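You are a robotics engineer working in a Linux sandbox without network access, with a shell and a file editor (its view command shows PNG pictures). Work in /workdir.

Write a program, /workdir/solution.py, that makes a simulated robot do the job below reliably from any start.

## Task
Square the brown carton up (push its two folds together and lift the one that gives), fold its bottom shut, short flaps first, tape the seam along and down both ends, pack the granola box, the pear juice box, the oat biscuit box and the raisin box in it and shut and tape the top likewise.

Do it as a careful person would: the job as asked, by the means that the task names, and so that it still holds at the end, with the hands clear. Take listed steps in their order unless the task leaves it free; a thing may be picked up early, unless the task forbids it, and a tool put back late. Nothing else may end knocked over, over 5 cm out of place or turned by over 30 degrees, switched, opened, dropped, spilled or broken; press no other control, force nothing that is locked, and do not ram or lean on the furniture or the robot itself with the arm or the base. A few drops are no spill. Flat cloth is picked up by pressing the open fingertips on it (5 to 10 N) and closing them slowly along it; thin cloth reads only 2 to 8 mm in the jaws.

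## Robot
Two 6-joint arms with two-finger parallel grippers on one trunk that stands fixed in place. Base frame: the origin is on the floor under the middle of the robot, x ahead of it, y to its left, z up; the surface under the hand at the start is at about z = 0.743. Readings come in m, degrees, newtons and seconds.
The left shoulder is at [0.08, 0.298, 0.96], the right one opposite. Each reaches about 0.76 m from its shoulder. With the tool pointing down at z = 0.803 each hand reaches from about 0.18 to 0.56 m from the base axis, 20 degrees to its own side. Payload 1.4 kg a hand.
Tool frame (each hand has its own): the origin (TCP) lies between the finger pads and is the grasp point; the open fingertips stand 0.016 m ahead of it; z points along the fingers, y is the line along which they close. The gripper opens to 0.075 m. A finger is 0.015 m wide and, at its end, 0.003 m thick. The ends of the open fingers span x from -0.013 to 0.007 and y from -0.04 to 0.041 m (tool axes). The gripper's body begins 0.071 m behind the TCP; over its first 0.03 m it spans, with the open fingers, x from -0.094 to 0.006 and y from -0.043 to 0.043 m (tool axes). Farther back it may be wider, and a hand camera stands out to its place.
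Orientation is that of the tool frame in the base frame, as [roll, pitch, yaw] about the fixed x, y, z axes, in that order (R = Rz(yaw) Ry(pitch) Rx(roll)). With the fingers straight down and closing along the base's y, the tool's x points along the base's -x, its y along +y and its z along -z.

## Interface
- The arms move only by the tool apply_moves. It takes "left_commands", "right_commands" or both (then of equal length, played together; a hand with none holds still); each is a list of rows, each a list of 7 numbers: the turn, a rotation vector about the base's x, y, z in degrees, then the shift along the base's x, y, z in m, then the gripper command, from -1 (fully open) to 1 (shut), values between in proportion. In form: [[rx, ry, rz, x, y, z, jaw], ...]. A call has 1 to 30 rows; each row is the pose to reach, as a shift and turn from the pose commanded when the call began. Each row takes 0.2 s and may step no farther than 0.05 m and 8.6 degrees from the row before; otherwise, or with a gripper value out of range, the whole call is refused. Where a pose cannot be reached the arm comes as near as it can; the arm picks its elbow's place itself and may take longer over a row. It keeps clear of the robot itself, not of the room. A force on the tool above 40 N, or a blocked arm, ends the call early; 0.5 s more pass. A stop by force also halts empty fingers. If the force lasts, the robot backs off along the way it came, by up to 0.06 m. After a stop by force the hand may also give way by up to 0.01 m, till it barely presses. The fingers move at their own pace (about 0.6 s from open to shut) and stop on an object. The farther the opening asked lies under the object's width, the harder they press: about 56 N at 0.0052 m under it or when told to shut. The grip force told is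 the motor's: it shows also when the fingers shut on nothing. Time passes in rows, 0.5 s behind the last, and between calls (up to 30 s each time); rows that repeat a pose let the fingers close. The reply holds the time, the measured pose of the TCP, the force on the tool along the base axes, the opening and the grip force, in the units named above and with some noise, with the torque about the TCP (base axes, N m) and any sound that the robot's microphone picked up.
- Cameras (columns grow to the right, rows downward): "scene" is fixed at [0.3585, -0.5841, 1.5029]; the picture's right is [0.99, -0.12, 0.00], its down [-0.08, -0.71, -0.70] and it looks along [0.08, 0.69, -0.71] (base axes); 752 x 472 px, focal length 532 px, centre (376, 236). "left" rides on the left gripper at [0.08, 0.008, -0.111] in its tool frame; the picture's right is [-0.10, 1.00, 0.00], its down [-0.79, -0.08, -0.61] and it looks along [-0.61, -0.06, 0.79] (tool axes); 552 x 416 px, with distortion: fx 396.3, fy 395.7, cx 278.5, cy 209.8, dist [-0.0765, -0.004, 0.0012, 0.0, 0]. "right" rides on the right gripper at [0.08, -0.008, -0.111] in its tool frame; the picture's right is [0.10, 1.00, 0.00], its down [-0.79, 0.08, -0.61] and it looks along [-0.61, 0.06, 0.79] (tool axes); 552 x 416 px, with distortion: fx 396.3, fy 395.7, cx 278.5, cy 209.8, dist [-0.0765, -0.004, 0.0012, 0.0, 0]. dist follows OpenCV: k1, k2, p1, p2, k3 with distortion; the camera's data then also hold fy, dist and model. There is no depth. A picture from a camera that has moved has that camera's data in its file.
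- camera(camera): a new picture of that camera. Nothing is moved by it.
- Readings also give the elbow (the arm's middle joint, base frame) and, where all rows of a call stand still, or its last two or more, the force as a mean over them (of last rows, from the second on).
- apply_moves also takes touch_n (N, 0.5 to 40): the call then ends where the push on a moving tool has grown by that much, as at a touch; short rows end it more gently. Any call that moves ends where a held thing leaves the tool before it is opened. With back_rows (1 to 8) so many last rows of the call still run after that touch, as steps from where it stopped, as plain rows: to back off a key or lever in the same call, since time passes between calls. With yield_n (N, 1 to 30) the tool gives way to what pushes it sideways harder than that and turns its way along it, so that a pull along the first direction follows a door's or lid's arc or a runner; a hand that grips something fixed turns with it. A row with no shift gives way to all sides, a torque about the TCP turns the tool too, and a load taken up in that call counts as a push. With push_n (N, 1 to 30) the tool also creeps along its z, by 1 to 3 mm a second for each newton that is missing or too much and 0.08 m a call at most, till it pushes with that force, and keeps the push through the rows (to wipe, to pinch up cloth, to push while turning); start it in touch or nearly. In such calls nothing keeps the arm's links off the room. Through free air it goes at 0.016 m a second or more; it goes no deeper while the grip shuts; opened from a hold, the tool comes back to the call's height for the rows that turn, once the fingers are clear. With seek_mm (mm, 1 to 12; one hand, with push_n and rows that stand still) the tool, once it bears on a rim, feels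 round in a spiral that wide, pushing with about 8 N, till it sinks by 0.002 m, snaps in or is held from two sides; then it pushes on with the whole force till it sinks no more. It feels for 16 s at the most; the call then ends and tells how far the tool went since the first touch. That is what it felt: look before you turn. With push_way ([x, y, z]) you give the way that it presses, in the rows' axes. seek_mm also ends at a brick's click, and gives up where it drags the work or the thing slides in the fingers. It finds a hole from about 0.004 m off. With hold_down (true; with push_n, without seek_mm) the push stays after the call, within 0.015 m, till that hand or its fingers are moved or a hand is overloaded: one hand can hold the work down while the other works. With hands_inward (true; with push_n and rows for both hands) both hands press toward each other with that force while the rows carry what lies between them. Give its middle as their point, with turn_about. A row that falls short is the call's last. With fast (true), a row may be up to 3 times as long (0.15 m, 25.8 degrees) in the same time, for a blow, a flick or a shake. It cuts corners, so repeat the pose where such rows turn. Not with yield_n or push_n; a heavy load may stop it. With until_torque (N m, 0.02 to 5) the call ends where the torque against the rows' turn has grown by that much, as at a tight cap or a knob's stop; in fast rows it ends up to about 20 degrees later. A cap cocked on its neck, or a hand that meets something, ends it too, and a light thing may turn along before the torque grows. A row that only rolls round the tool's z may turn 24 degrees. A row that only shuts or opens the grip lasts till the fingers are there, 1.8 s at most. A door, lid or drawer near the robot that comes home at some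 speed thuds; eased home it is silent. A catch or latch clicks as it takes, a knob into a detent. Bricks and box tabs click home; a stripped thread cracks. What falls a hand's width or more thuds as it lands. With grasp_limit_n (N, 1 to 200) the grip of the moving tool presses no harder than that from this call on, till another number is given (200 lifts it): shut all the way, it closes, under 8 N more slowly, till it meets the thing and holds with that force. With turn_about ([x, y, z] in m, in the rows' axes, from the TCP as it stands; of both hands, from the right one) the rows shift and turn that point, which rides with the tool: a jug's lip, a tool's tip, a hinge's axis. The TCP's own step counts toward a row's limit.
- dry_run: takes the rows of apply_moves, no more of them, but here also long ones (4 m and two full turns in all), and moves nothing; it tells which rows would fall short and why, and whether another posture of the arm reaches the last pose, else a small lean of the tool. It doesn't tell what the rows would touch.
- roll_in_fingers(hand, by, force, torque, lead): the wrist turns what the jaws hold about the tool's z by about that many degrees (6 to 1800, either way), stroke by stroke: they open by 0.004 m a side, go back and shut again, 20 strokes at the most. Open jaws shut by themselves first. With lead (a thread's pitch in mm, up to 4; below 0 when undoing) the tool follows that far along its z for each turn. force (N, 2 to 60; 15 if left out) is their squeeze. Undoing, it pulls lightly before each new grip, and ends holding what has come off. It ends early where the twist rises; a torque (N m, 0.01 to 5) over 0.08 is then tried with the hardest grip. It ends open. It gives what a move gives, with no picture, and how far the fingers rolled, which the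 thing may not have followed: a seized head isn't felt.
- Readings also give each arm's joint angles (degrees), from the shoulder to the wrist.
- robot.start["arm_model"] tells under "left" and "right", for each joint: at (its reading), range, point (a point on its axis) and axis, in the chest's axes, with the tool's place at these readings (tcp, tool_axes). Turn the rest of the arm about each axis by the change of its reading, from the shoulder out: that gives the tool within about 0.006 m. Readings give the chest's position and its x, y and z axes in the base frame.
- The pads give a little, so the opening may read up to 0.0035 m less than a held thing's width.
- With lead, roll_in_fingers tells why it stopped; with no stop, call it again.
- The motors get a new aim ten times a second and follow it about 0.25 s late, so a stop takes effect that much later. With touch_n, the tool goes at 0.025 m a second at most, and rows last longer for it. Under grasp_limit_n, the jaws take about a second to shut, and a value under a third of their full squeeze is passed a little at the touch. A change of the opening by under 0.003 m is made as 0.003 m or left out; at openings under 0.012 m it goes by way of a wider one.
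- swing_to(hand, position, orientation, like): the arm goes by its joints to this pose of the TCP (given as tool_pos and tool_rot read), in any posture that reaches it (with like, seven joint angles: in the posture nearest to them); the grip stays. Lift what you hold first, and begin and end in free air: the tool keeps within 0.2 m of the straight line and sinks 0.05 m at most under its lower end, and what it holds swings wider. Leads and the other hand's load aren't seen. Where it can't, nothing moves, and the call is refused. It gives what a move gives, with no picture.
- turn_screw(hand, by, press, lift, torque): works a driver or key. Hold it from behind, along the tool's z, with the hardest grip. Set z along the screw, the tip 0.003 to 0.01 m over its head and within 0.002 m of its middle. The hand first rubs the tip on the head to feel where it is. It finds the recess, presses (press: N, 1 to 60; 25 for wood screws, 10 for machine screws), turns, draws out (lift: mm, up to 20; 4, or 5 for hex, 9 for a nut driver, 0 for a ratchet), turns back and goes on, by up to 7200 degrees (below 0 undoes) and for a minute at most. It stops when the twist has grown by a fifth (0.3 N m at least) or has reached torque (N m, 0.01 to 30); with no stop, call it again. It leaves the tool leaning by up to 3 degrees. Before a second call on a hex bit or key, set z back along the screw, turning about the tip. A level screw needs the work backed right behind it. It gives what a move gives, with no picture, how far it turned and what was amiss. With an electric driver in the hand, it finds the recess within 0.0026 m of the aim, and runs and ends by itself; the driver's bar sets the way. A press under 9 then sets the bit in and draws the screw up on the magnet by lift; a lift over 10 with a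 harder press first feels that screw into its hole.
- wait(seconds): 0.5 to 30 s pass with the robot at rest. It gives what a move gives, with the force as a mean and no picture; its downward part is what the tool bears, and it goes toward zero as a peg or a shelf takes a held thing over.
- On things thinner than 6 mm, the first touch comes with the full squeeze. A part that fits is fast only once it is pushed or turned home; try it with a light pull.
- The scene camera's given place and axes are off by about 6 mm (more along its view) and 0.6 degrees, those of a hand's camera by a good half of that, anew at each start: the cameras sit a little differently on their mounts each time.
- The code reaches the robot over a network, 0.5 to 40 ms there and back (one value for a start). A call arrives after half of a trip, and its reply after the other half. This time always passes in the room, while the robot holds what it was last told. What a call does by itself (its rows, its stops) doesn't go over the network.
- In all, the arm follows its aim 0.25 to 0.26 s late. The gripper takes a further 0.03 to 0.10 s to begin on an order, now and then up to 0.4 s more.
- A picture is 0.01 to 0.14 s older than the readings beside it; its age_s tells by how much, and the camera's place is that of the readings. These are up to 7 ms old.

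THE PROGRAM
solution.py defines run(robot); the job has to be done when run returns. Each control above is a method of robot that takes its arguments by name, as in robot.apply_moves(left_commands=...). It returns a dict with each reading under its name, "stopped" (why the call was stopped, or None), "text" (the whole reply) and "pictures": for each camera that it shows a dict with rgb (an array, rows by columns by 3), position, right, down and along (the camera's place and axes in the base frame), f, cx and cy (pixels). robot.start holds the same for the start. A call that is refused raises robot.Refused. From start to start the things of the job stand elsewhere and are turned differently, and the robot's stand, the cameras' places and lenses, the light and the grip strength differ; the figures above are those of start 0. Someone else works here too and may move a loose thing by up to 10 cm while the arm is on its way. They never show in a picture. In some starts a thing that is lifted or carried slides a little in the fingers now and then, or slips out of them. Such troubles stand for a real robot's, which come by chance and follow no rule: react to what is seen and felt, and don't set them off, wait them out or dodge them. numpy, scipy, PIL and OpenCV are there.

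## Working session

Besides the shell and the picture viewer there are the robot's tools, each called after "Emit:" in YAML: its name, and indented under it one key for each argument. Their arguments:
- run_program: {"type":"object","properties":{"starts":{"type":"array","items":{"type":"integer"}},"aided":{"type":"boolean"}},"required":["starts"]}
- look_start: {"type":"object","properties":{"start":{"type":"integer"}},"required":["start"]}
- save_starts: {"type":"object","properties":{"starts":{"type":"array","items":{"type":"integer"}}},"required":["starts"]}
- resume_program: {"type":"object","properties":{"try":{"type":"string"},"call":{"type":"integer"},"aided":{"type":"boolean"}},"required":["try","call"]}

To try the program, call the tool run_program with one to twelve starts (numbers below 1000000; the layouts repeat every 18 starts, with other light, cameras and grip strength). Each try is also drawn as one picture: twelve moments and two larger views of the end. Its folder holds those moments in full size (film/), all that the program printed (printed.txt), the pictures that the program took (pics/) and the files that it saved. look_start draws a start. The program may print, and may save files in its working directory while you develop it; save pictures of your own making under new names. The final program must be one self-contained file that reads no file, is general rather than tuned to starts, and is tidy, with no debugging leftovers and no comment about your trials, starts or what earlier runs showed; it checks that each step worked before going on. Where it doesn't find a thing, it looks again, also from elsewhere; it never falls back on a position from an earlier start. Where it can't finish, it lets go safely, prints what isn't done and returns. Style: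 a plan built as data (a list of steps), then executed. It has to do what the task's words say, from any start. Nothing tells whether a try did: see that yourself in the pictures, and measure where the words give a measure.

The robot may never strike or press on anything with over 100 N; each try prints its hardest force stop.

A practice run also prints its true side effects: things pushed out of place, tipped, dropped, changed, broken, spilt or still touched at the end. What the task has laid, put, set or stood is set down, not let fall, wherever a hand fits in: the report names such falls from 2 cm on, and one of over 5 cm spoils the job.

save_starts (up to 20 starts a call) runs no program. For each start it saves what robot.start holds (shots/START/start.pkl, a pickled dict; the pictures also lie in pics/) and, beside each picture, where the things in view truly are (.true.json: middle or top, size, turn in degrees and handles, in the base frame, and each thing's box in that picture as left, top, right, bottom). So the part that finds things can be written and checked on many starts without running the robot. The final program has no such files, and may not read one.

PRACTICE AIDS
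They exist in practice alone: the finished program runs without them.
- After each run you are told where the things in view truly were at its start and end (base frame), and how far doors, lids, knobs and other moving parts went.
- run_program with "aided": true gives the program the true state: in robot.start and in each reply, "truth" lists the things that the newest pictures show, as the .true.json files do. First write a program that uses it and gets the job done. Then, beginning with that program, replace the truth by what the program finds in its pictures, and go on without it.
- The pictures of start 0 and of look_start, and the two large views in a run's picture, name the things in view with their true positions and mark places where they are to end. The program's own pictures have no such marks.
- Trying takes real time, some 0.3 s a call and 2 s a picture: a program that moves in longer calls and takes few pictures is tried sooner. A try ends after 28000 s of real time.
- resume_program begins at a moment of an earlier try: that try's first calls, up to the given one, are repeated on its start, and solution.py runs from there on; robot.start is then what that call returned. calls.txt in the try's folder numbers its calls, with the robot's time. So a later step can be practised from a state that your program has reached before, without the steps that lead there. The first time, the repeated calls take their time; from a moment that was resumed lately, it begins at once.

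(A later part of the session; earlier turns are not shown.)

```bash
cd /workdir && cat src/k_tape.py && cat dev/r2.py
```

```text
# ---------------------------------------------------------------- taping

GUN_LEAN, GUN_ROLL = vec(10, 0, -12, 22, 34, 10, -10, -25), vec(0, 0, 0, 0, 0, 180, 180, 180)
CARRYING = Grasp(vec(np.where(GUN_ROLL, -0.065, -0.08), HANDLE[1], 0.025), Ry(180 - GUN_LEAN) @ Rz(GUN_ROLL))
TAPING = Grasp(vec(-0.06, HANDLE[1], 0.025), Ry(170) @ Rz(180))     # the only one with which the roller gets round
HANGING = np.array([[0, 0, -1], [0, -1, 0], [-1, 0, 0]])            # the gun's axes over a seam that runs along y
TAPE_WIDTH = 0.048
TAPE_DOWN = 0.059                                                   # how far the roller goes down each end


def roller_at(carton, along, down, bearing, lean, force=0.0, gap=0.0):
    """The aim for the roller on the seam; it lies off the carton by `bearing` from straight up.

    At the left end the hand dips, which keeps its camera above the robot's body.
    """
    normal = carton.R @ vec(0, sin(bearing), cos(bearing))
    spot = carton.at(0, along * (LENGTH + CARD) / 2, (HEIGHT + CARD) / 2 - down) + (ROLLER_RADIUS + gap) * normal
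    R = carton.R @ Ry(11 * (bearing > 0)) @ Rx(lean) @ HANGING @ TAPING.R
    return Aim(spot, R, -force * normal, TAPING.in_tool(ROLLER))


# The roller's way as (along, down, bearing, lean, force, gap). It eases off round the edges, where it would shoot ahead.
BEFORE_THE_END, IN_SIGHT = (-1, -0.04, -90, 28, 0, 0.04), (-0.5, 0, 0, 5, 0, 0.035)
UP_THE_END = [(-1, TAPE_DOWN, -90, 32, 5), (-1, 0.03, -90, 32, 5), (-1, 0.011, -90, 32, 4)]
ONTO_THE_TOP = [(-1, 0.003, -90, 32, 1), (-1, -0.008, -90, 32, 0)]
FIRST_HALF = [(-0.9, 0, 0, 30, 0, 0.008), (-0.9, 0, 0, 30, 3), (-0.88, 0, 0, 28, 7),
              (-0.7, 0, 0, 16, 7), (-0.45, 0, 0, 3, 7), (-0.2, 0, 0, 0, 7)]
SECOND_HALF = [(0.15, 0, 0, 0, 7), (0.42, 0, 0, -9, 7), (0.64, 0, 0, -26, 7)]
OFF_THE_TOP = [(0.8, 0, 0, -35, 7), (0.92, 0, 0, -42, 5), (0.96, 0, 0, -47, 0),
               (1, -0.004, 90, -52, 0, 0.012), (1, 0.02, 90, -52, 0, 0.014)]
DOWN_THE_END = [(1, down, 90, -52, 5.5) for down in (0.02, 0.04, TAPE_DOWN, 0.035, 0.008)]
OFF_THE_END = (1, 0.008, 90, -52, 0, 0.02)


class Roller:
    """Runs the roller along the carton: it gives way across the surface and keeps to its line along it."""

    def __init__(self, bench):
        self.bench, self.point, self.felt, self.trim = bench, TAPING.in_tool(ROLLER), ZERO, ZERO

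    def at(self, *mark, **how):
        return replace(roller_at(self.bench.carton, *mark, **how), point=self.point)

    def sight(self):
        """Find where the roller really hangs, by the orange tape on it; the left camera looks along the seam."""
        robot = self.bench.robot
        robot.move(step=0.015, turn=5, right=self.at(*IN_SIGHT))
        robot.settle('right')
        view = self.bench.glance((0.004, 1.5, 0.5, 0.1))[0][0]
        x, z = np.meshgrid(np.arange(-40, 41) * 0.002, np.arange(-25, 26) * 0.002)
        offsets = turned(self.bench.carton.R, vec(x, 0, z))
        orange = sample(view.tones, view.project(robot.place('right') + offsets))[..., 1:].sum(axis=-1) > 0.85
        orange &= z > -IN_SIGHT[-1]
        band = (np.abs(x) < TAPE_WIDTH / 2) & (np.abs(z) < ROLLER_RADIUS)
        beside = (np.abs(x) < TAPE_WIDTH / 2 + 0.01) & (np.abs(z + 0.005) < ROLLER_RADIUS + 0.005) & ~band
        match = cv2.filter2D(np.float32(orange), -1, np.float32(band) - beside) / band.sum()
        offset = offsets.reshape(-1, 3)[match.argmax()]
        if match.max() < 0.5 or norm(offset) > 0.04:
            raise Failed('the tape gun sits askew in the jaws')
        self.point = self.point + offset @ robot.aim('right').R

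    def go(self, *marks):
        aims = [self.at(*mark) for mark in marks]
        self.bench.robot.move(step=0.007, turn=5, right=[aim.shifted(self.felt + self.trim, aim.force) for aim in aims])

    def reaches(self, mark):
        """Go to a mark, and learn from where the roller gets to."""
        aim, normal = self.at(*mark), self.bench.carton.R @ Rx(-mark[2]) @ UP
        self.go(mark)
        miss = self.bench.robot.place('right') - aim.p - self.felt
        across = (miss @ normal) * normal
        if norm(miss - across) > 0.016 or norm(across) > 0.03:
            self.trim = ZERO
            return False
        if norm(aim.force) > 4.5:
            self.felt = np.clip(self.felt + 0.6 * across, -0.02, 0.02)
        self.trim = self.trim - 0.6 * miss
        self.trim = self.trim - (self.trim @ normal) * normal
        return norm(across) < 0.016

    def run(self, marks):
        """Where the roller catches or slips, it is brought to the mark without pressure and pressed on again."""
        for mark in marks:
            if not any(self.reaches(aim) and aim is mark for aim in (mark, mark, (*mark[:4], 0, 0.018), mark, mark)):
                raise Failed('the roller has left its line')


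def seam_holds(bench, carton):
    """The room to spare for taping, and how the left hand holds the flaps down for each half of the seam."""
    robot, around = bench.imagined().robot, bench.surroundings(GUN)
    robot.arms['right'].carry(*load_of(bench.things[GUN], TAPING))
    robot.arms['right'].opening = 0.0
    choices = [((0, 0.075), (-90, 55, 0), combinations((0, -15, 15, 30), (0, 10, -7), (0,)), FULL_OPENING,
                UP_THE_END[::2] + FIRST_HALF[1::2]),
               ((0.07, 0.05), (-150, 25, -70), combinations(range(-15, 61, 15), (0, 10, 20, -7), (0, 35, 70)), 0.0,
                SECOND_HALF[::2] + OFF_THE_TOP[2::2] + DOWN_THE_END[2:3])]
    shut, holds, least = around + carton.shut().blocks(), [], 1.0
    for spot, posture, changes, opening, marks in choices:
        robot.arms['left'].opening = opening
        aims = Aim(carton.at(*spot, HEIGHT / 2 + CARD), carton.R @ slant(*(vec(*changes) + posture).T))
        way = [roller_at(carton, *mark) for mark in marks]
        spare = robot.comfort('left', [(aims, shut)] + [(aims, [], robot.arms['right'].joints(aim)[0]) for aim in way])
        best = np.argmax(np.minimum(spare, ENOUGH) - norm(vec(*changes)) / 10000)
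        least = min(least, spare[best], robot.comfort('right', [(aim, around) for aim in way])[0])
        holds.append(aims[best])
    return least, holds


def room_to_tape(bench, carton):
    return seam_holds(bench, carton)[0]


def room_round_gun(bench, guns):
    """How far the gun would stay from all other things and from the table's edge at each of many poses."""
    parts = np.array([guns.place + turned(Rz(guns.yaw), part) for part in (HANDLE - 0.02 * EX, ROLL, ROLLER)])
    others = bench.surroundings(GUN)[1:] + [bench.carton.footprint()]
    return np.minimum(distance_to(others, parts) - 0.06, bench.from_edge(parts) - 0.01).min(axis=0)


def gun_in_reach(bench):
    return ease_of(bench, 'right', bench.things[GUN], CARRYING).max() > 0.004


def draw_gun_near(bench):
    """While the gun's handle is out of reach, slide it nearer with fingertips on its roll, as far as that can be done."""
    for _ in range(5):
        if gun_in_reach(bench):
            return
        gun, shifts = bench.things[GUN], 0.07 * direction(np.arange(0, 360, 15))
        guns = replace(gun, place=gun.place + shifts)
        ease = np.max([ease_of(bench, 'right', guns, grasp) for grasp in CARRYING], axis=0)
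        for shift in shifts[np.argsort(-np.minimum(ease, room_round_gun(bench, guns)))][:8]:
            merit, aim = drag_aim(bench, 'right', gun, shift)
            if merit:
                drag(bench, replace(gun, place=gun.place + shift), 'right', aim, 8)
                break


def move_gun(bench, guns, merit):
    """Carry the gun to the best of many poses, among those that one grasp can bring it to."""
    draw_gun_near(bench)
    if not gun_in_reach(bench):
        raise Cramped('the tape gun is out of reach')
    spare = np.array([np.minimum(now, ease_of(bench, 'right', guns, grasp) if now > 0 else np.zeros(len(merit)))
                      for now, grasp in zip(ease_of(bench, 'right', bench.things[GUN], CARRYING), CARRYING)])
    score = np.where(spare > 0.003, merit + np.minimum(spare, 0.014) - np.abs(GUN_LEAN - 10)[:, None] / 20000, -np.inf)
    grasp, best = np.unravel_index(np.argmax(score), score.shape)
    if score.max() == -np.inf:
        raise Cramped('there is no place for the tape gun')
    pick_up(bench, 'right', GUN, CARRYING[grasp])
    put_down(bench, 'right', CARRYING[grasp], Thing(GUN, guns.place[best], guns.yaw[best]))


def lay_gun_ready(bench):
    """Lay the gun where the right hand can take it for taping, out of the carton's way."""
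    if ease_of(bench, 'right', bench.things[GUN], TAPING)[0] < 0.002:
        x, y, yaw = combinations(np.arange(0.15, 0.63, 0.025), np.arange(-0.7, -0.14, 0.025), range(-10, 141, 10))
        guns = Thing(GUN, vec(x, y, bench.z), yaw)
        spare = np.minimum(ease_of(bench, 'right', guns, TAPING), room_round_gun(bench, guns))
        move_gun(bench, guns, np.where(spare > 0.003, np.minimum(spare, 0.014) - 0.02 * np.hypot(x - 0.4, y + 0.52), -np.inf))


def put_gun_back(bench):
    """Lay the gun where it was found, or as near to that as the arm reaches."""
    gun, home = bench.things[GUN], bench.gun_home
    if norm(gun.place - home.place) > 0.02 or abs(wrap(gun.yaw - home.yaw)) > 12:
        x, y, turn = combinations(np.arange(-10, 11) / 100, np.arange(-10, 11) / 100, range(-20, 21, 10))
        move_gun(bench, Thing(GUN, home.place + vec(x, y, 0), wrap(home.yaw + turn)), -2 * np.hypot(x, y) - np.abs(turn) / 500)


def tape_contrast(carton, views, marks):
    """How much more orange or shiny than the card beside them places on the seam look; -1 where no view shows them."""
    along, down, bearing = np.transpose(marks)
    normals = turned(carton.R, vec(0, sin(bearing), cos(bearing)))
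    points = carton.at(vec(-0.04, -0.008, 0.008, 0.04)[:, None], along * (LENGTH + CARD) / 2, (HEIGHT + CARD) / 2 - down)
    contrast = np.full(len(marks), -1.0)
    for view in views:
        tones = sample(view.tones, view.project(points))
        shine, red, yellow = tones.T @ vec(-0.5, 0.5, 0.5, -0.5)
        on_card = view.shows(points).all(axis=0) & (np.ptp(tones[..., 0], axis=0) < 0.8)
        seen = on_card & (np.sum(unit(view.place - points[1]) * normals, axis=-1) > 0.3)
        contrast = np.maximum(contrast, np.where(seen, red + yellow + 1.7 * np.maximum(shine, 0), -1))
    return contrast


def lay_strip(bench):
    """Run the gun up the right end, along the seam and down the left end, while the left hand holds the flaps down.

    The hands' cameras do not see the right end, so there the tape has to be heard coming off the roll.
    """
    bring_carton(bench, TAPING_PLACE, room_to_tape)
    lay_gun_ready(bench)
    robot, carton = bench.robot, bench.carton
    both, edge = seam_holds(bench, carton)[1]
    pick_up(bench, 'right', GUN, TAPING)
    roller = Roller(bench)
    robot.travel(bench.obstacles(GUN), pace=0.8, right=roller.at(*BEFORE_THE_END))
    robot.travel(bench.obstacles(GUN), FULL_OPENING, left=both.shifted(0.08 * UP))
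    press = np.interp(norm((both.p - ARM_BASE['left']) * LEVEL), (0.35, 0.5), (14, 21))      # near its base an arm adds to it
    sprung = min(carton.flaps[name] for name in LONG_FLAPS) < 63
    landing = [(0.025, 0.5), (0, 1)] if sprung else [(0.008 * (k - 1), k ** 2) for k in np.linspace(0, 1, 12)]
    robot.move(step=0.01, left=[both.shifted(rise * UP, -share * press * UP) for rise, share in landing])
    bench.carton = carton.shut()
    roller.sight()
    robot.move(step=0.02, turn=5, right=[roller.at(*BEFORE_THE_END), roller.at(*UP_THE_END[0][:4], gap=0.03)])
    robot.settle('right')
    robot.heard = ''
    roller.run(UP_THE_END[:2])
    if robot.heard.rfind('rip') <= robot.heard.rfind('snap'):
        raise Failed('the tape does not take')
    robot.heard = ''
    roller.run(UP_THE_END[2:])
    roller.go(*ONTO_THE_TOP)
    roller.run(FIRST_HALF)
    robot.move(left=both.shifted(0.04 * UP))
    robot.travel(bench.obstacles(GUN), 0.0, left=edge.shifted(0.035 * UP))
    robot.move(step=0.01, left=[edge.shifted(0.004 * UP), edge.shifted(ZERO, -15 * UP)])
    roller.felt = roller.felt * UP
    roller.run(SECOND_HALF)
    roller.go(*OFF_THE_TOP)
    roller.run(DOWN_THE_END[:1])
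    torn = 'snap' in robot.heard
    roller.run(DOWN_THE_END[1:])
    bench.strip_laid = not torn
    robot.move(step=0.01, right=roller.at(*OFF_THE_END))
    robot.move(left=edge.shifted(0.04 * UP))
    robot.travel(bench.obstacles(GUN), FULL_OPENING, left=bench.lookout('left', carton.centre, 45))
    put_down(bench, 'right', TAPING, bench.things[GUN])
    if torn:
        raise Failed('the tape has torn on the way')


def tape_seam(bench):
    """Lay a strip of tape, and look for bare places along the seam and down its left end."""
    if not bench.strip_laid:
        lay_strip(bench)
    carton = bench.carton
    bench.robot.travel(bench.obstacles(), 0.0, left=bench.lookout('left', carton.centre),
                       right=bench.lookout('right', carton.centre + 0.12 * UP))
    views, _ = bench.glance((0.01, 4, 0.5, 0.1), [replace(carton.shut(), skew=0.0), carton.sprung()])
    marks = [(along, 0, 0) for along in np.linspace(-0.9, 0.9, 19)] + [(1, down, 90) for down in (0.015, 0.027, 0.04)]
    contrast, bench.strip_laid = tape_contrast(bench.carton, views, marks), False
    if np.any(contrast[contrast > -1] < 0.07):
        raise Failed('the seam is not taped all the way')

def run(api):
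    np.set_printoptions(precision=3,suppress=True)
    o=open('out.txt','w'); r=Robot(api)
    def look(what):
        T={}
        for c in ('scene','left'): T.update({x['name']:x for x in api.camera(camera=c).get('truth') or []})
        print(what,'miss',((r.place('left')-r.aim('left').p)*1000).round(),'F',r.reply['left_wrist_force'],'op',r.opening('left'),'R',r.reply['right_tool_pos'],r.heard,' | '.join('%s %s'%(n[6:],x['centre']) for n,x in T.items() if 'left wall' in n or n=='brown carton'),file=o,flush=True); r.heard=''
    L=r.arms['left']; L.opening=r.arms['right'].opening=0.0
    r.arms['right'].carry(*load_of(Thing(GUN,ZERO,0),TAPING)); A=r.arms['right']; A.command=A.commands([A.aim],[A.q])[0]
    edge=Aim(L.aim.p+L.aim.R@TIP,L.aim.R); L.drag=friction(L.q)*(0,1,1,1,0,0)
    L.command=L.commands([edge.shifted(ZERO,-15*UP)],[L.q])[0]
    look('start')
    if TEST==1:
        r.move(step=0.01,right=r.aim('right').shifted(0.02*direction(134)+0.03*UP)); look('gun away')
        r.move(left=edge.shifted(0.04*UP)); look('up')
        r.grip(left=0.02); look('open 20')
    if TEST==2:
        r.move(left=edge); look('eased')
        r.move(step=0.01,left=edge.shifted(-0.02*edge.R[:,2])); look('back 2')
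        r.move(step=0.01,left=edge.shifted(-0.05*edge.R[:,2])); look('back 5')
        r.move(step=0.01,left=edge.shifted(-0.05*edge.R[:,2]+0.03*UP)); look('up')
    c=Carton(vec(0.427,-0.155,0.743),44,0.0,0.0,True).shut(); obs=[Block(vec(0.5,0,0.743-0.25),np.eye(3),vec(3,3,0.5))]+c.blocks()
    if TEST>=3:
        z=edge.R[:,2]; print('az',heading(z)-44,'dip',np.degrees(np.arcsin(-z[2])),'tip',(edge.p-c.centre)@c.R,'y',edge.R[:,1],file=o)
        r.travel(obs,pace=0.7,right=lifted(TAPING.on(vec(0.39,-0.52,0.743),21)).shifted(0.03*UP)); look('gun away')
    if TEST==3:
        r.move(left=edge.shifted(ZERO,1.5*UP)); look('eased')
        for dip,roll in ((45,-70),(65,-70),(65,-30),(65,0)):
            r.move(turn=4,left=Aim(edge.p,slant(heading(z),dip,roll),2*UP)); look('dip %d roll %d'%(dip,roll))
            a=r.aim('left'); r.move(step=0.01,left=a.shifted(0.035*UP)); look('   up')
            if (r.place('left')-r.aim('left').p)[2]>-0.008: break
            r.move(step=0.01,left=a)
```

```bash
cd /workdir && cat src/b_arm.py && cat src/y_plan.py
```

```text
# ---------------------------------------------------------------- the arms

SIDE = {'left': 1.0, 'right': -1.0}
OTHER = {'left': 'right', 'right': 'left'}
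ARM_BASE = {hand: vec(0.06, 0.3 * side, 0.96) for hand, side in SIDE.items()}
UPPER_ARM, FOREARM, FOREARM_BEND, WRIST = 0.264, 0.2523, 13.76, 0.074
WRIST_TO_TCP = vec(0.044, 0, 0.1665)
Q_MIN, Q_MAX = vec(-148, -88, 20, -88, -88, -118), vec(173, 118, 175, 88, 88, 118)
SWEEP = vec(8, 7, 6, 4, 3, 2) / 1000               # about how far the hand goes per degree of a joint
TRUED = vec(0, 32, 124, 24, 0, 0)                  # the posture in which the TCP lies where it is read
SAG = vec(0, 0.7, 0.4, 0, 0, 0)                    # how far the arm's weight takes the joints past their readings
STIFFNESS = vec(80, 80, 80, 10, 10, 10)            # N m per radian
FULL_OPENING = 0.075
TIP = vec(-0.003, 0, 0.016)                        # between the fingertips, in the tool frame
CAMERA = vec(0.08, 0, -0.111)
TRUNK = Block(vec(0.045, 0, 0.766), np.eye(3), vec(0.232, 0.866, 0.222))
MAST = Block(vec(-0.028, 0, 1.2), np.eye(3), vec(0.065, 0.06, 0.8))


def joint_places(hand, q):
    """Shoulder, elbow, both wrist joints and the tool's axes for joint angles q."""
    azimuth, lift, bend, flex, yaw, roll = np.moveaxis(q, -1, 0)
    pitch = lift + bend + flex
    pitches = vec(90, lift, lift + bend - FOREARM_BEND, pitch)[..., None]
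    links = (sin(pitches) * direction(azimuth)[..., None, :] + cos(pitches) * UP)
    places = ARM_BASE[hand] + np.cumsum(links * [[0.02], [UPPER_ARM], [FOREARM], [WRIST]], axis=-2)
    return *np.moveaxis(places, -2, 0), Rz(azimuth) @ Ry(pitch) @ Rx(yaw) @ Rz(roll)


def forward(hand, q):
    *_, knuckle, R = joint_places(hand, q)
    return knuckle + R @ WRIST_TO_TCP, R


def inverse(hand, p, R):
    """Joint angles for a tool pose, and by how much the arm could stretch farther."""
    c = p - R @ WRIST_TO_TCP - ARM_BASE[hand]
    azimuth = heading(c)
    M = Rz(-azimuth) @ R
    yaw = -np.degrees(np.arcsin(np.clip(M[..., 1, 2], -1, 1)))
    pitch = (angle_of(M[..., 2, 2], M[..., 0, 2]) + 30) % 360 - 30
    out, up = norm(c * LEVEL) - 0.02 - WRIST * sin(pitch), c[..., 2] - WRIST * cos(pitch)
    span = np.hypot(out, up)
    bend = np.degrees(np.arccos(np.clip((span ** 2 - UPPER_ARM ** 2 - FOREARM ** 2) / (2 * UPPER_ARM * FOREARM), -1, 1)))
    shoulder = angle_of(up, out) - angle_of(UPPER_ARM + FOREARM * cos(bend), FOREARM * sin(bend))
    elbow = bend + FOREARM_BEND
    q = vec(azimuth, shoulder, elbow, pitch - shoulder - elbow, yaw, angle_of(M[..., 1, 1], M[..., 1, 0]))
    return q, UPPER_ARM + FOREARM - span


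def truing(offsets):
    """The shift with which the robot makes up for the offsets of an arm's joints."""
    return np.subtract(*forward('left', np.array([TRUED - offsets, TRUED]))[0])


def misreading(hand, q, offsets):
    """By how much real joint angles q exceed those that are read; an outstretched arm cannot make all of the shift."""
    p, R = forward(hand, q)
    change = 100 * (inverse(hand, p + truing(offsets) / 100, R)[0] - q)
    return offsets + change / np.maximum(np.abs(change).max(axis=-1, keepdims=True) / 12, 1)


def really(hand, read, offsets):
    """The real joint angles, from those that are read."""
    q = read
    for _ in range(6):
        q = read + misreading(hand, q, offsets)
    return q


def lean_for(hand, q, force, point):
    """How far the soft joints must be aimed past q to exert a force at a point of the tool."""
    shoulder, elbow, wrist, knuckle, R = joint_places(hand, q)
    at = knuckle + R @ (WRIST_TO_TCP + point)
    across = Rz(q[0])[:, 1]
    axes = np.array([UP, across, across, across, R @ Rz(-q[5])[:, 0], R[:, 2]])
    places = np.array([ARM_BASE[hand], shoulder, elbow, wrist, knuckle, knuckle])
    return np.degrees(np.cross(axes, at - places) @ force / STIFFNESS)


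def friction(q):
    """The degrees by which each joint trails; the shoulder trails more as the arm reaches out."""
    return vec(0.35, 0.88 + 0.95 * sin(q[1]), 0.95, 0.75, 0.6, 0.5)


def hand_balls(opening):
    """Balls that cover the hand and its camera: x, y, z in the tool frame, radius, and leeway for touching."""
    half = opening / 2
    paired = np.array([(-0.003, half + 0.001, 0.009, 0.007, 0.03), (-0.010, half + 0.003, -0.012, 0.012, 0.014),
                       (-0.020, 0.7 * half + 0.008, -0.038, 0.020, 0.007),
                       (-0.016, 0.021, -0.082, 0.024, 0), (-0.071, 0.021, -0.086, 0.024, 0)])
    single = [(-0.044, 0, -0.125, 0.036, 0), (0.082, 0, -0.122, 0.027, 0), (0.03, 0, -0.13, 0.014, 0)]
    return np.vstack([paired, paired * (1, -1, 1, 1, 1), single])


@dataclass
class Aim:
    """Where a point of the tool is to be, how the tool is turned and what force it exerts there."""
    p: np.ndarray
    R: np.ndarray
    force: np.ndarray = field(default_factory=ZERO.copy)
    point: np.ndarray = field(default_factory=TIP.copy)

    @property
    def tcp(self):
        return self.p - self.R @ self.point

    def __getitem__(self, index):
        return replace(self, p=self.p[index] if self.p.ndim > 1 else self.p,
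                       R=self.R[index] if self.R.ndim > 2 else self.R)

    def shifted(self, by, force=ZERO):
        return replace(self, p=self.p + by, force=force)

    def toward(self, goal, share):
        start = self.tcp + self.R @ goal.point
        return Aim(start + (goal.p - start) * share, from_rotvec(to_rotvec(goal.R @ self.R.T) * share) @ self.R,
                   self.force + (goal.force - self.force) * share, goal.point)

    def rows_to(self, goal, step, turn):
        shift, angle = norm(goal.p - self.tcp - self.R @ goal.point), norm(to_rotvec(goal.R @ self.R.T))
        return max(1, math.ceil(max(shift / step, angle / turn, norm(goal.force - self.force) / 4) - 1e-6))


class Arm:
    """What is known of one arm: its aim, its last command and what it carries."""

    def __init__(self, hand):
        self.hand = hand
        self.opening = FULL_OPENING
        self.offsets = np.zeros(6)                 # of the joints, from their readings
        self.adrift = False                        # whether the robot may hold another command than the one known here
        self.aim = self.q = self.command = self.drag = self.trim = None
        self.weight = self.weight_at = self.load_balls = None
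        self.carry()

    def start_from(self, p, R):
        self.q = really(self.hand, inverse(self.hand, p, R)[0], self.offsets)
        self.aim, self.drag, self.trim = self.aim_at(self.q), np.zeros(6), np.zeros(6)

    def carry(self, weight=0.0, weight_at=ZERO, balls=()):
        self.weight, self.weight_at, self.load_balls = weight, weight_at, np.reshape(balls, (-1, 5))

    def balls(self, q, opening=None):
        """Centres, radii and leeways of the balls that cover the hand, its load and, last, the arm's links."""
        tool = np.vstack([hand_balls(self.opening if opening is None else opening), self.load_balls])
        shoulder, elbow, wrist, knuckle, R = joint_places(self.hand, q)
        motor = knuckle - 0.068 * (R @ Rz(-q[..., 5]))[..., 0]
        links = [motor, knuckle, *(wrist + (elbow - wrist) * k for k in (0, 0.25, 0.5, 0.75, 1)),
                 *(elbow + (shoulder - elbow) * k for k in (0.3, 0.6))]
        on_tool = knuckle[..., None, :] + (tool[:, :3] + WRIST_TO_TCP) @ np.swapaxes(R, -1, -2)
        return (np.concatenate([on_tool, np.stack(links, axis=-2)], axis=-2),
                np.r_[tool[:, 3], 0.04, 0.04, 0.045, 0.04, 0.04, 0.052, 0.07, 0.045, 0.045], np.r_[tool[:, 4], np.zeros(9)])

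    def joints(self, aim):
        """Joint angles for an aim, and how many degrees they stay inside their range."""
        q, stretch = inverse(self.hand, aim.tcp, aim.R)
        read = q - misreading(self.hand, q, self.offsets)
        return q, np.minimum(np.minimum(read - Q_MIN, Q_MAX - read).min(axis=-1), 600 * stretch)

    def aim_at(self, q):
        return Aim(*forward(self.hand, q), point=ZERO)

    def solve(self, aim):
        """Joint angles for an aim; at the end of the arm's reach the tool may lean a little."""
        def miss(angles):
            got = self.aim_at(angles)
            return np.r_[(got.p + got.R @ aim.point - aim.p) / 0.004, to_rotvec(got.R @ aim.R.T) / 15]

        q, slack = self.joints(aim)
        if slack < 2:
            error = misreading(self.hand, q, self.offsets) * (1, 1, 0, 1, 1, 1)
            low, high = Q_MIN + error + vec(2, 2, 12, 2, 2, 2), Q_MAX + error - 2
            q = optimize.least_squares(miss, np.clip(q, low + 0.01, high - 0.01), bounds=(low, high), max_nfev=20).x
            if norm(miss(q)) > 1:
                raise Failed(f'the {self.hand} hand cannot reach {aim.p.round(3)}')
        return q

    def commands(self, path, joints):
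        """Poses to command so that the soft, sticky joints follow a path of aims."""
        result = []
        read = joints - misreading(self.hand, np.array(joints), self.offsets)
        for aim, q, motors, ahead in zip(path, joints, read, joints[1:] + joints[-1:]):
            self.drag = np.clip(self.drag + 6 * (q - self.q), -friction(q), friction(q))
            self.aim, self.q = aim, q
            lean = lean_for(self.hand, q, aim.force, aim.point) + lean_for(self.hand, q, self.weight * UP, self.weight_at)
            lead = (ahead - q) * (0, 0, 0, 0.6, 0.6, 0.6)
            target = np.clip(motors + self.drag + self.trim + lean + lead, Q_MIN + 1, Q_MAX - 1)
            result.append(Aim(*forward(self.hand, target), point=ZERO))
        return result


class Robot:
    """Moves both arms along lines, with forces, and round obstacles."""

    def __init__(self, api):
        self.api = api
        self.reply = api.start
        self.heard = self.told = ''
        self.daring = 0.0                          # how much of the usual room to spare is done without
        self.berth = 0.0                           # how much more room the trunk is given once it has been in the way
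        self.random = np.random.default_rng(0)
        self.arms = {hand: Arm(hand) for hand in SIDE}
        for hand, arm in self.arms.items():
            arm.command = Aim(*self.reading(hand), point=ZERO)
            arm.start_from(*self.reading(hand))

    def reading(self, hand):
        R = Rotation.from_euler('xyz', self.reply[hand + '_tool_rot'], degrees=True).as_matrix()
        return vec(*self.reply[hand + '_tool_pos']), R

    def posture(self, hand):
        """The joint angles that an arm has got to."""
        return really(hand, inverse(hand, *self.reading(hand))[0], self.arms[hand].offsets)

    def place(self, hand):
        """Where the aimed point of a tool has got to."""
        p, R = forward(hand, self.posture(hand))
        return p + R @ self.aim(hand).point

    def aim(self, hand):
        return self.arms[hand].aim

    def opening(self, hand):
        return self.reply[hand + '_opening']

    def picture(self, camera):
        return self.api.camera(camera=camera)['pictures'][camera]

    def play(self, paths, rest=1, **options):
        """Follow one aim a row with each hand in paths."""
        count = max(map(len, paths.values())) + rest
        paths = {hand: path + path[-1:] * (count - len(path)) for hand, path in paths.items()}
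        joints = {hand: [self.arms[hand].solve(aim) for aim in path] for hand, path in paths.items()}
        ahead = {hand: self.arms[hand].commands(paths[hand], joints[hand]) for hand in paths}
        self.stay(*[hand for hand in paths if self.arms[hand].adrift])
        for _ in range(count + 2):
            marks, rows = {hand: [self.arms[hand].command] + ahead[hand] for hand in paths}, {hand: [] for hand in paths}
            for i in range(max(map(len, ahead.values()))):
                parts = max(m[i].rows_to(m[i + 1], 0.048, 8.4) for m in marks.values())
                for hand, m in marks.items():
                    rows[hand] += [m[i].toward(m[i + 1], (k + 1) / parts) for k in range(parts)]
            played = self.send({hand: rows[hand][:30] for hand in paths}, options)
            ahead = {hand: rows[hand][played:] for hand in paths}
            if not any(ahead.values()):
                return
        self.halt('they do not get on')

    def send(self, rows, options):
        """One call to the robot; gives how many rows were played.

        It does no harm where a call ends because a row falls a little short or a flap slips from between the jaws.
        """
        call = {}
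        for hand, poses in rows.items():
            origin, jaw = self.arms[hand].command, 1 - 2 * self.arms[hand].opening / FULL_OPENING
            call[hand + '_commands'] = [np.r_[to_rotvec(pose.R @ origin.R.T), pose.p - origin.p, jaw].tolist() for pose in poses]
        self.reply = self.api.apply_moves(**call, **options)
        self.told, stopped = self.reply['text'], self.reply['stopped']
        self.heard += ''.join(line for line in self.told.splitlines() if 'heard' in line)
        slipped = re.search(r'row (\d+) \((\w+) hand\): the held thing left', stopped or '')
        short = re.search(r'out of reach.*?row (\d+).*?short by ([\d.]+) m', self.told)
        played = int((slipped or short)[1]) if slipped or short else max(map(len, rows.values()))
        for hand in rows:
            self.arms[hand].command = Aim(*self.reading(hand), point=ZERO) if stopped else rows[hand][played - 1]
        if stopped and (not slipped or self.arms[slipped[2]].weight) or short and float(short[2]) > 0.035:
            self.halt(stopped or 'a pose is out of reach')
        self.stay(*[hand for hand in SIDE if slipped or f'{hand} hand out of reach' in self.told])
        return played

    def halt(self, why):
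        self.berth += 0.006 * ("robot's body" in self.told)
        for hand, arm in self.arms.items():
            arm.start_from(*self.reading(hand))
            self.stay(hand)
        raise Failed(f'the arms have stopped: {why}')

    def stay(self, *hands):
        """Make the measured pose the commanded one; the robot refuses that while an arm is hemmed in."""
        for hand in hands:
            arm, pose = self.arms[hand], Aim(*self.reading(hand), point=ZERO)
            try:
                self.reply = self.api.swing_to(hand=hand, position=self.reply[hand + '_tool_pos'],
                                               orientation=self.reply[hand + '_tool_rot'])
                arm.command, arm.adrift = pose, False
            except self.api.Refused:
                arm.adrift = True

    def astray(self, hand):
        """Whether a hand in free air is farther from its command than the soft joints allow."""
        arm, (p, R) = self.arms[hand], self.reading(hand)
        return norm(p - arm.command.p) > 0.03 + 0.006 * arm.weight or norm(to_rotvec(R @ arm.command.R.T)) > 8 + arm.weight

    def move(self, step=0.035, turn=7.0, rest=1, touch=None, **routes):
        """Go on straight lines through one aim or a list of aims per hand; the hands keep in step."""
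        routes = {hand: [self.aim(hand)] + (r if isinstance(r, list) else [r]) for hand, r in routes.items()}
        legs = max(map(len, routes.values()))
        routes = {hand: r + r[-1:] * (legs - len(r)) for hand, r in routes.items()}
        paths = {hand: [] for hand in routes}
        for i in range(legs - 1):
            count = max(r[i].rows_to(r[i + 1], step, turn) for r in routes.values())
            for hand, r in routes.items():
                paths[hand] += [r[i].toward(r[i + 1], (k + 1) / count) for k in range(count)]
        self.play(paths, rest, **{'touch_n': touch} if touch else {})

    def follow(self, stages, **pace):
        """Move through a list of stages, each with one aim per hand."""
        self.move(**pace, **{hand: [stage[hand] for stage in stages] for hand in stages[0]})

    def grip(self, limit=200, **openings):
        for hand, opening in openings.items():
            self.arms[hand].opening = opening
        self.play({hand: [self.aim(hand)] for hand in openings}, rest=3, grasp_limit_n=limit)

    def wait(self, seconds):
        self.reply = self.api.wait(seconds=seconds)

    def stiffen(self, *hands, gain=0.6):
        """From now on, make up for part of what the joints miss of their aim."""
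        for hand in hands:
            arm, most = self.arms[hand], vec(2, 2, 2, 6, 6, 3)
            miss = arm.q - self.posture(hand)
            arm.trim = np.clip(arm.trim + gain * miss * (miss * arm.drag > 0), -most, most)
            arm.drag = np.clip(arm.drag + 4 * miss, -friction(arm.q), friction(arm.q))

    def relax(self, *hands):
        for hand in hands:
            self.arms[hand].trim = np.zeros(6)

    def settle(self, *hands):
        """Bring tools that hang in free air right to their aims."""
        self.stiffen(*hands, gain=0.9)
        self.play({hand: [self.aim(hand)] for hand in hands})

    def apart(self, left, right):
        """The least distance between the arms, for joint angles of both."""
        (a, a_radii, _), (b, b_radii, _) = self.arms['left'].balls(left), self.arms['right'].balls(right)
        return np.min(norm(a[..., None, :] - b[..., None, :, :]) - b_radii - a_radii[:, None], axis=(-1, -2))

    def room(self, hand, q, obstacles, other=None, opening=None, touching=False):
        """An arm's least distance from the obstacles, the robot's body and the other arm at angles `other`."""
        centres, radii, leeway = self.arms[hand].balls(q, opening)
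        foot = Block(ARM_BASE[hand] - 0.03 * UP, np.eye(3), vec(0.13, 0.13, 0.16))
        misread = 0.65 * np.maximum(truing(self.arms[hand].offsets) * EX, 0)
        body = [Block(part.centre + misread, part.R, part.size + 2 * self.berth) for part in (TRUNK, MAST)]
        gaps = [block.distance(centres) - radii + leeway * (touching and block.touchable) for block in [*body, *obstacles]]
        gap = np.minimum(np.min(gaps, axis=(0, -1)), (foot.distance(centres) - radii)[..., :-6].min(axis=-1))
        return gap if other is None else np.minimum(gap, self.apart(**{hand: q, OTHER[hand]: other}) - 0.01)

    def comfort(self, hand, stages, opening=None):
        """How much room and reach candidates have to spare; a stage is (aims, obstacles[, the other arm's angles])."""
        solved = [self.arms[hand].joints(stage[0]) for stage in stages]
        spare = np.atleast_1d(0.002 * np.min(np.broadcast_arrays(*[slack for _, slack in solved]), axis=0))
        for (q, _), (_, *around) in zip(solved, stages):
            fit = spare > -self.daring
            q = np.broadcast_to(q, (len(spare), 6))[fit]
            spare[fit] = np.minimum(spare[fit], self.room(hand, q, *around, opening=opening, touching=True))
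        return spare + self.daring

    def route(self, hand, goal, obstacles, other, clearance=0.025):
        """Joint angles that lead to the goal with room to spare, by way of up to two corners."""
        start = self.arms[hand].q
        at_start, at_goal = self.room(hand, np.array([start, goal]), obstacles, other) - 0.003

        def clear(a, b):
            q = np.linspace(a, b, int(norm((b - a) * SWEEP) / 0.015) + 2)
            needed = np.minimum(at_start + 0.1 * norm((q - start) * SWEEP), at_goal + 0.1 * norm((q - goal) * SWEEP))
            return np.all(self.room(hand, q, obstacles, other) >= np.minimum(needed, clearance))

        if clear(start, goal):
            return [start, goal]
        scatter = self.random.normal(0, (0.6, 0.6, 0.7, 1, 1, 1), (1200, 6)) * np.linspace(8, 70, 1200)[:, None]
        corners = np.clip(start + (goal - start) * self.random.uniform(size=(1200, 1)) + scatter,
                          Q_MIN + (50, 30, 18, 4, 4, 4), Q_MAX - (80, 20, 14, 4, 4, 4))
        from_start, from_goal = [], [goal]
        for q in corners[self.room(hand, corners, obstacles, other) > clearance]:
            if clear(start, q):
                from_start.append(q)
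                for corner in from_goal[:8]:
                    if clear(q, corner):
                        return [start, q, corner, goal]
            elif clear(q, goal):
                from_goal.append(q)
                for corner in from_start[:8]:
                    if clear(corner, q):
                        return [start, corner, q, goal]
        if clearance < np.clip(min(at_start, at_goal), 0, 0.01):
            raise Failed(f'the {hand} arm finds no free way')
        return self.route(hand, goal, obstacles, other, clearance - 0.01)

    def travel(self, obstacles, opening=None, pace=1.0, **goals):
        """Go to aims through free air: both hands at once where they stay apart, else one after the other."""
        ends, ways = {hand: arm.q for hand, arm in self.arms.items()}, {}
        solved = {hand: self.arms[hand].solve(goal) for hand, goal in goals.items()}
        for hand in sorted(goals, key=lambda hand: self.apart(**{**ends, hand: solved[hand]}) < 0.02):
            arm = self.arms[hand]
            final = arm.opening if opening is None else opening
            arm.opening, ends[hand] = max(arm.opening, final), solved[hand]
            corners = self.route(hand, ends[hand], obstacles, ends[OTHER[hand]])
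            arm.opening = final
            counts = np.ceil(np.max(np.abs(np.diff(corners, axis=0)) / (5, 6, 7, 7, 7, 8), axis=1) / pace).astype(int)
            ways[hand] = np.vstack([np.linspace(a, b, n, endpoint=False) for a, b, n in zip(corners, corners[1:], counts)]
                                   + [ends[hand]])
        self.relax(*goals)
        rows = np.arange(max(map(len, ways.values())))
        at_once = len(ways) < 2 or self.apart(**{h: q[np.minimum(rows, len(q) - 1)] for h, q in ways.items()}).min() > 0.04
        paths = {hand: [self.arms[hand].aim_at(q) for q in way[1:-1]] + [goals[hand]] for hand, way in ways.items()}
        for group in [paths] if at_once else [{hand: path} for hand, path in paths.items()]:
            self.play(group)
        for hand in filter(self.astray, goals):
            self.stay(hand)
            self.play({hand: [goals[hand]]})



# ---------------------------------------------------------------- the plan

ATTEMPTS = 10
MOST_DARING = 0.012       # about as much as the balls that cover an arm stand off it


def back_off(bench, hand):
    """Draw a hand out of whatever it is at, always toward more room."""
    robot = bench.robot
    obstacles = bench.surroundings(*bench.held) + (bench.carton.blocks(solid=False) if bench.carton else [])
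    aims = [robot.aim(hand).shifted(ZERO)]
    ways = unit(vec(*combinations((-1, 0, 1), (-1, 0, 1), (0.1, 1))))
    for _ in range(8):
        options = aims[-1].shifted(0.025 * ways)
        spare = robot.comfort(hand, [(options, obstacles, robot.arms[OTHER[hand]].q)])
        best = np.argmax(spare + 0.01 * ways @ (UP - options.R[:, 2]) - (robot.arms[hand].joints(options)[1] < 0))
        if robot.arms[hand].joints(options[best])[1] < 0:
            break
        aims.append(options[best])
        if spare[best] > 0.055:
            break
    robot.relax(hand)
    robot.move(step=0.012, **{hand: aims})


def recover(bench):
    """After a mishap: draw back, put down what is still held, and find what has moved."""
    robot, carton = bench.robot, bench.carton
    packing = carton and carton.based and not carton.tip
    inside = packing and norm(robot.place('left') - carton.centre) < 0.14 and carton.footprint().distance(robot.place('left')) < 0
    for hand, arm in robot.arms.items():
        if not arm.weight and 0.001 < robot.opening(hand) < 0.045:
            robot.grip(**{hand: robot.opening(hand) + 0.03})
        back_off(bench, hand)
    for name, (hand, grasp) in list(bench.held.items()):
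        if robot.opening(hand) > 0.015:
            put_down(bench, hand, grasp, bench.things[name])
        else:
            let_go(bench, name)
            if name in BOXES and packing:
                account_for(bench, name, inside)
            else:
                bench.search(name)
    if carton:
        unsure = [name for name, angle in carton.flaps.items() if angle < 75 and not carton.tip]
        bench.look(guesses=[carton, carton.sprung()], flaps=unsure)


def look_round(bench):
    bench.survey()


def clear_hands(bench):
    robot = bench.robot
    for name, (hand, _) in list(bench.held.items()):
        lower(robot, hand, robot.aim(hand).shifted((bench.z + 0.02 - robot.aim(hand).tcp[2]) * UP))
        let_go(bench, name)
        back_off(bench, hand)
    robot.travel(bench.obstacles(), FULL_OPENING, **{hand: bench.resting(hand) for hand in SIDE})


PLAN = [('look the table over', look_round),
        ('square the carton up', square_up),
        ('draw the tape gun within reach', draw_gun_near),
        ('stand the carton up, bottom uppermost', stand_up),
        ('fold the short bottom flaps', fold_short_flaps),
        ('fold the long bottom flaps', fold_long_flaps),
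        ('tape the bottom', tape_seam),
        ('turn the carton over', turn_over),
        *(('pack a box', pack_a_box) for _ in BOXES),
        ('fold the short top flaps', fold_short_flaps),
        ('fold the long top flaps', fold_long_flaps),
        ('tape the top', tape_seam),
        ('put the tape gun back', put_gun_back),
        ('draw the hands clear', clear_hands)]


def works(bench, what, action):
    try:
        action(bench)
    except (Failed, ValueError, bench.robot.api.Refused) as mishap:
        print(f'{what}: {mishap}')
        if isinstance(mishap, Cramped):
            bench.robot.daring = min(bench.robot.daring + 0.003, MOST_DARING)
        return False
    return True


def carry_out(bench, what, action):
    bench.robot.daring = bench.robot.berth = 0.0
    for _ in range(ATTEMPTS):
        if works(bench, what, action):
            return True
        if not any(works(bench, 'recover', recover) for _ in range(3)):
            break
    return False


def run(robot):
    bench = Bench(robot)
    for i, step in enumerate(PLAN):
        if not carry_out(bench, *step):
            works(bench, *PLAN[-1])
            print('Not done:', '; '.join(what for what, _ in PLAN[i:-1]))
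            return
```

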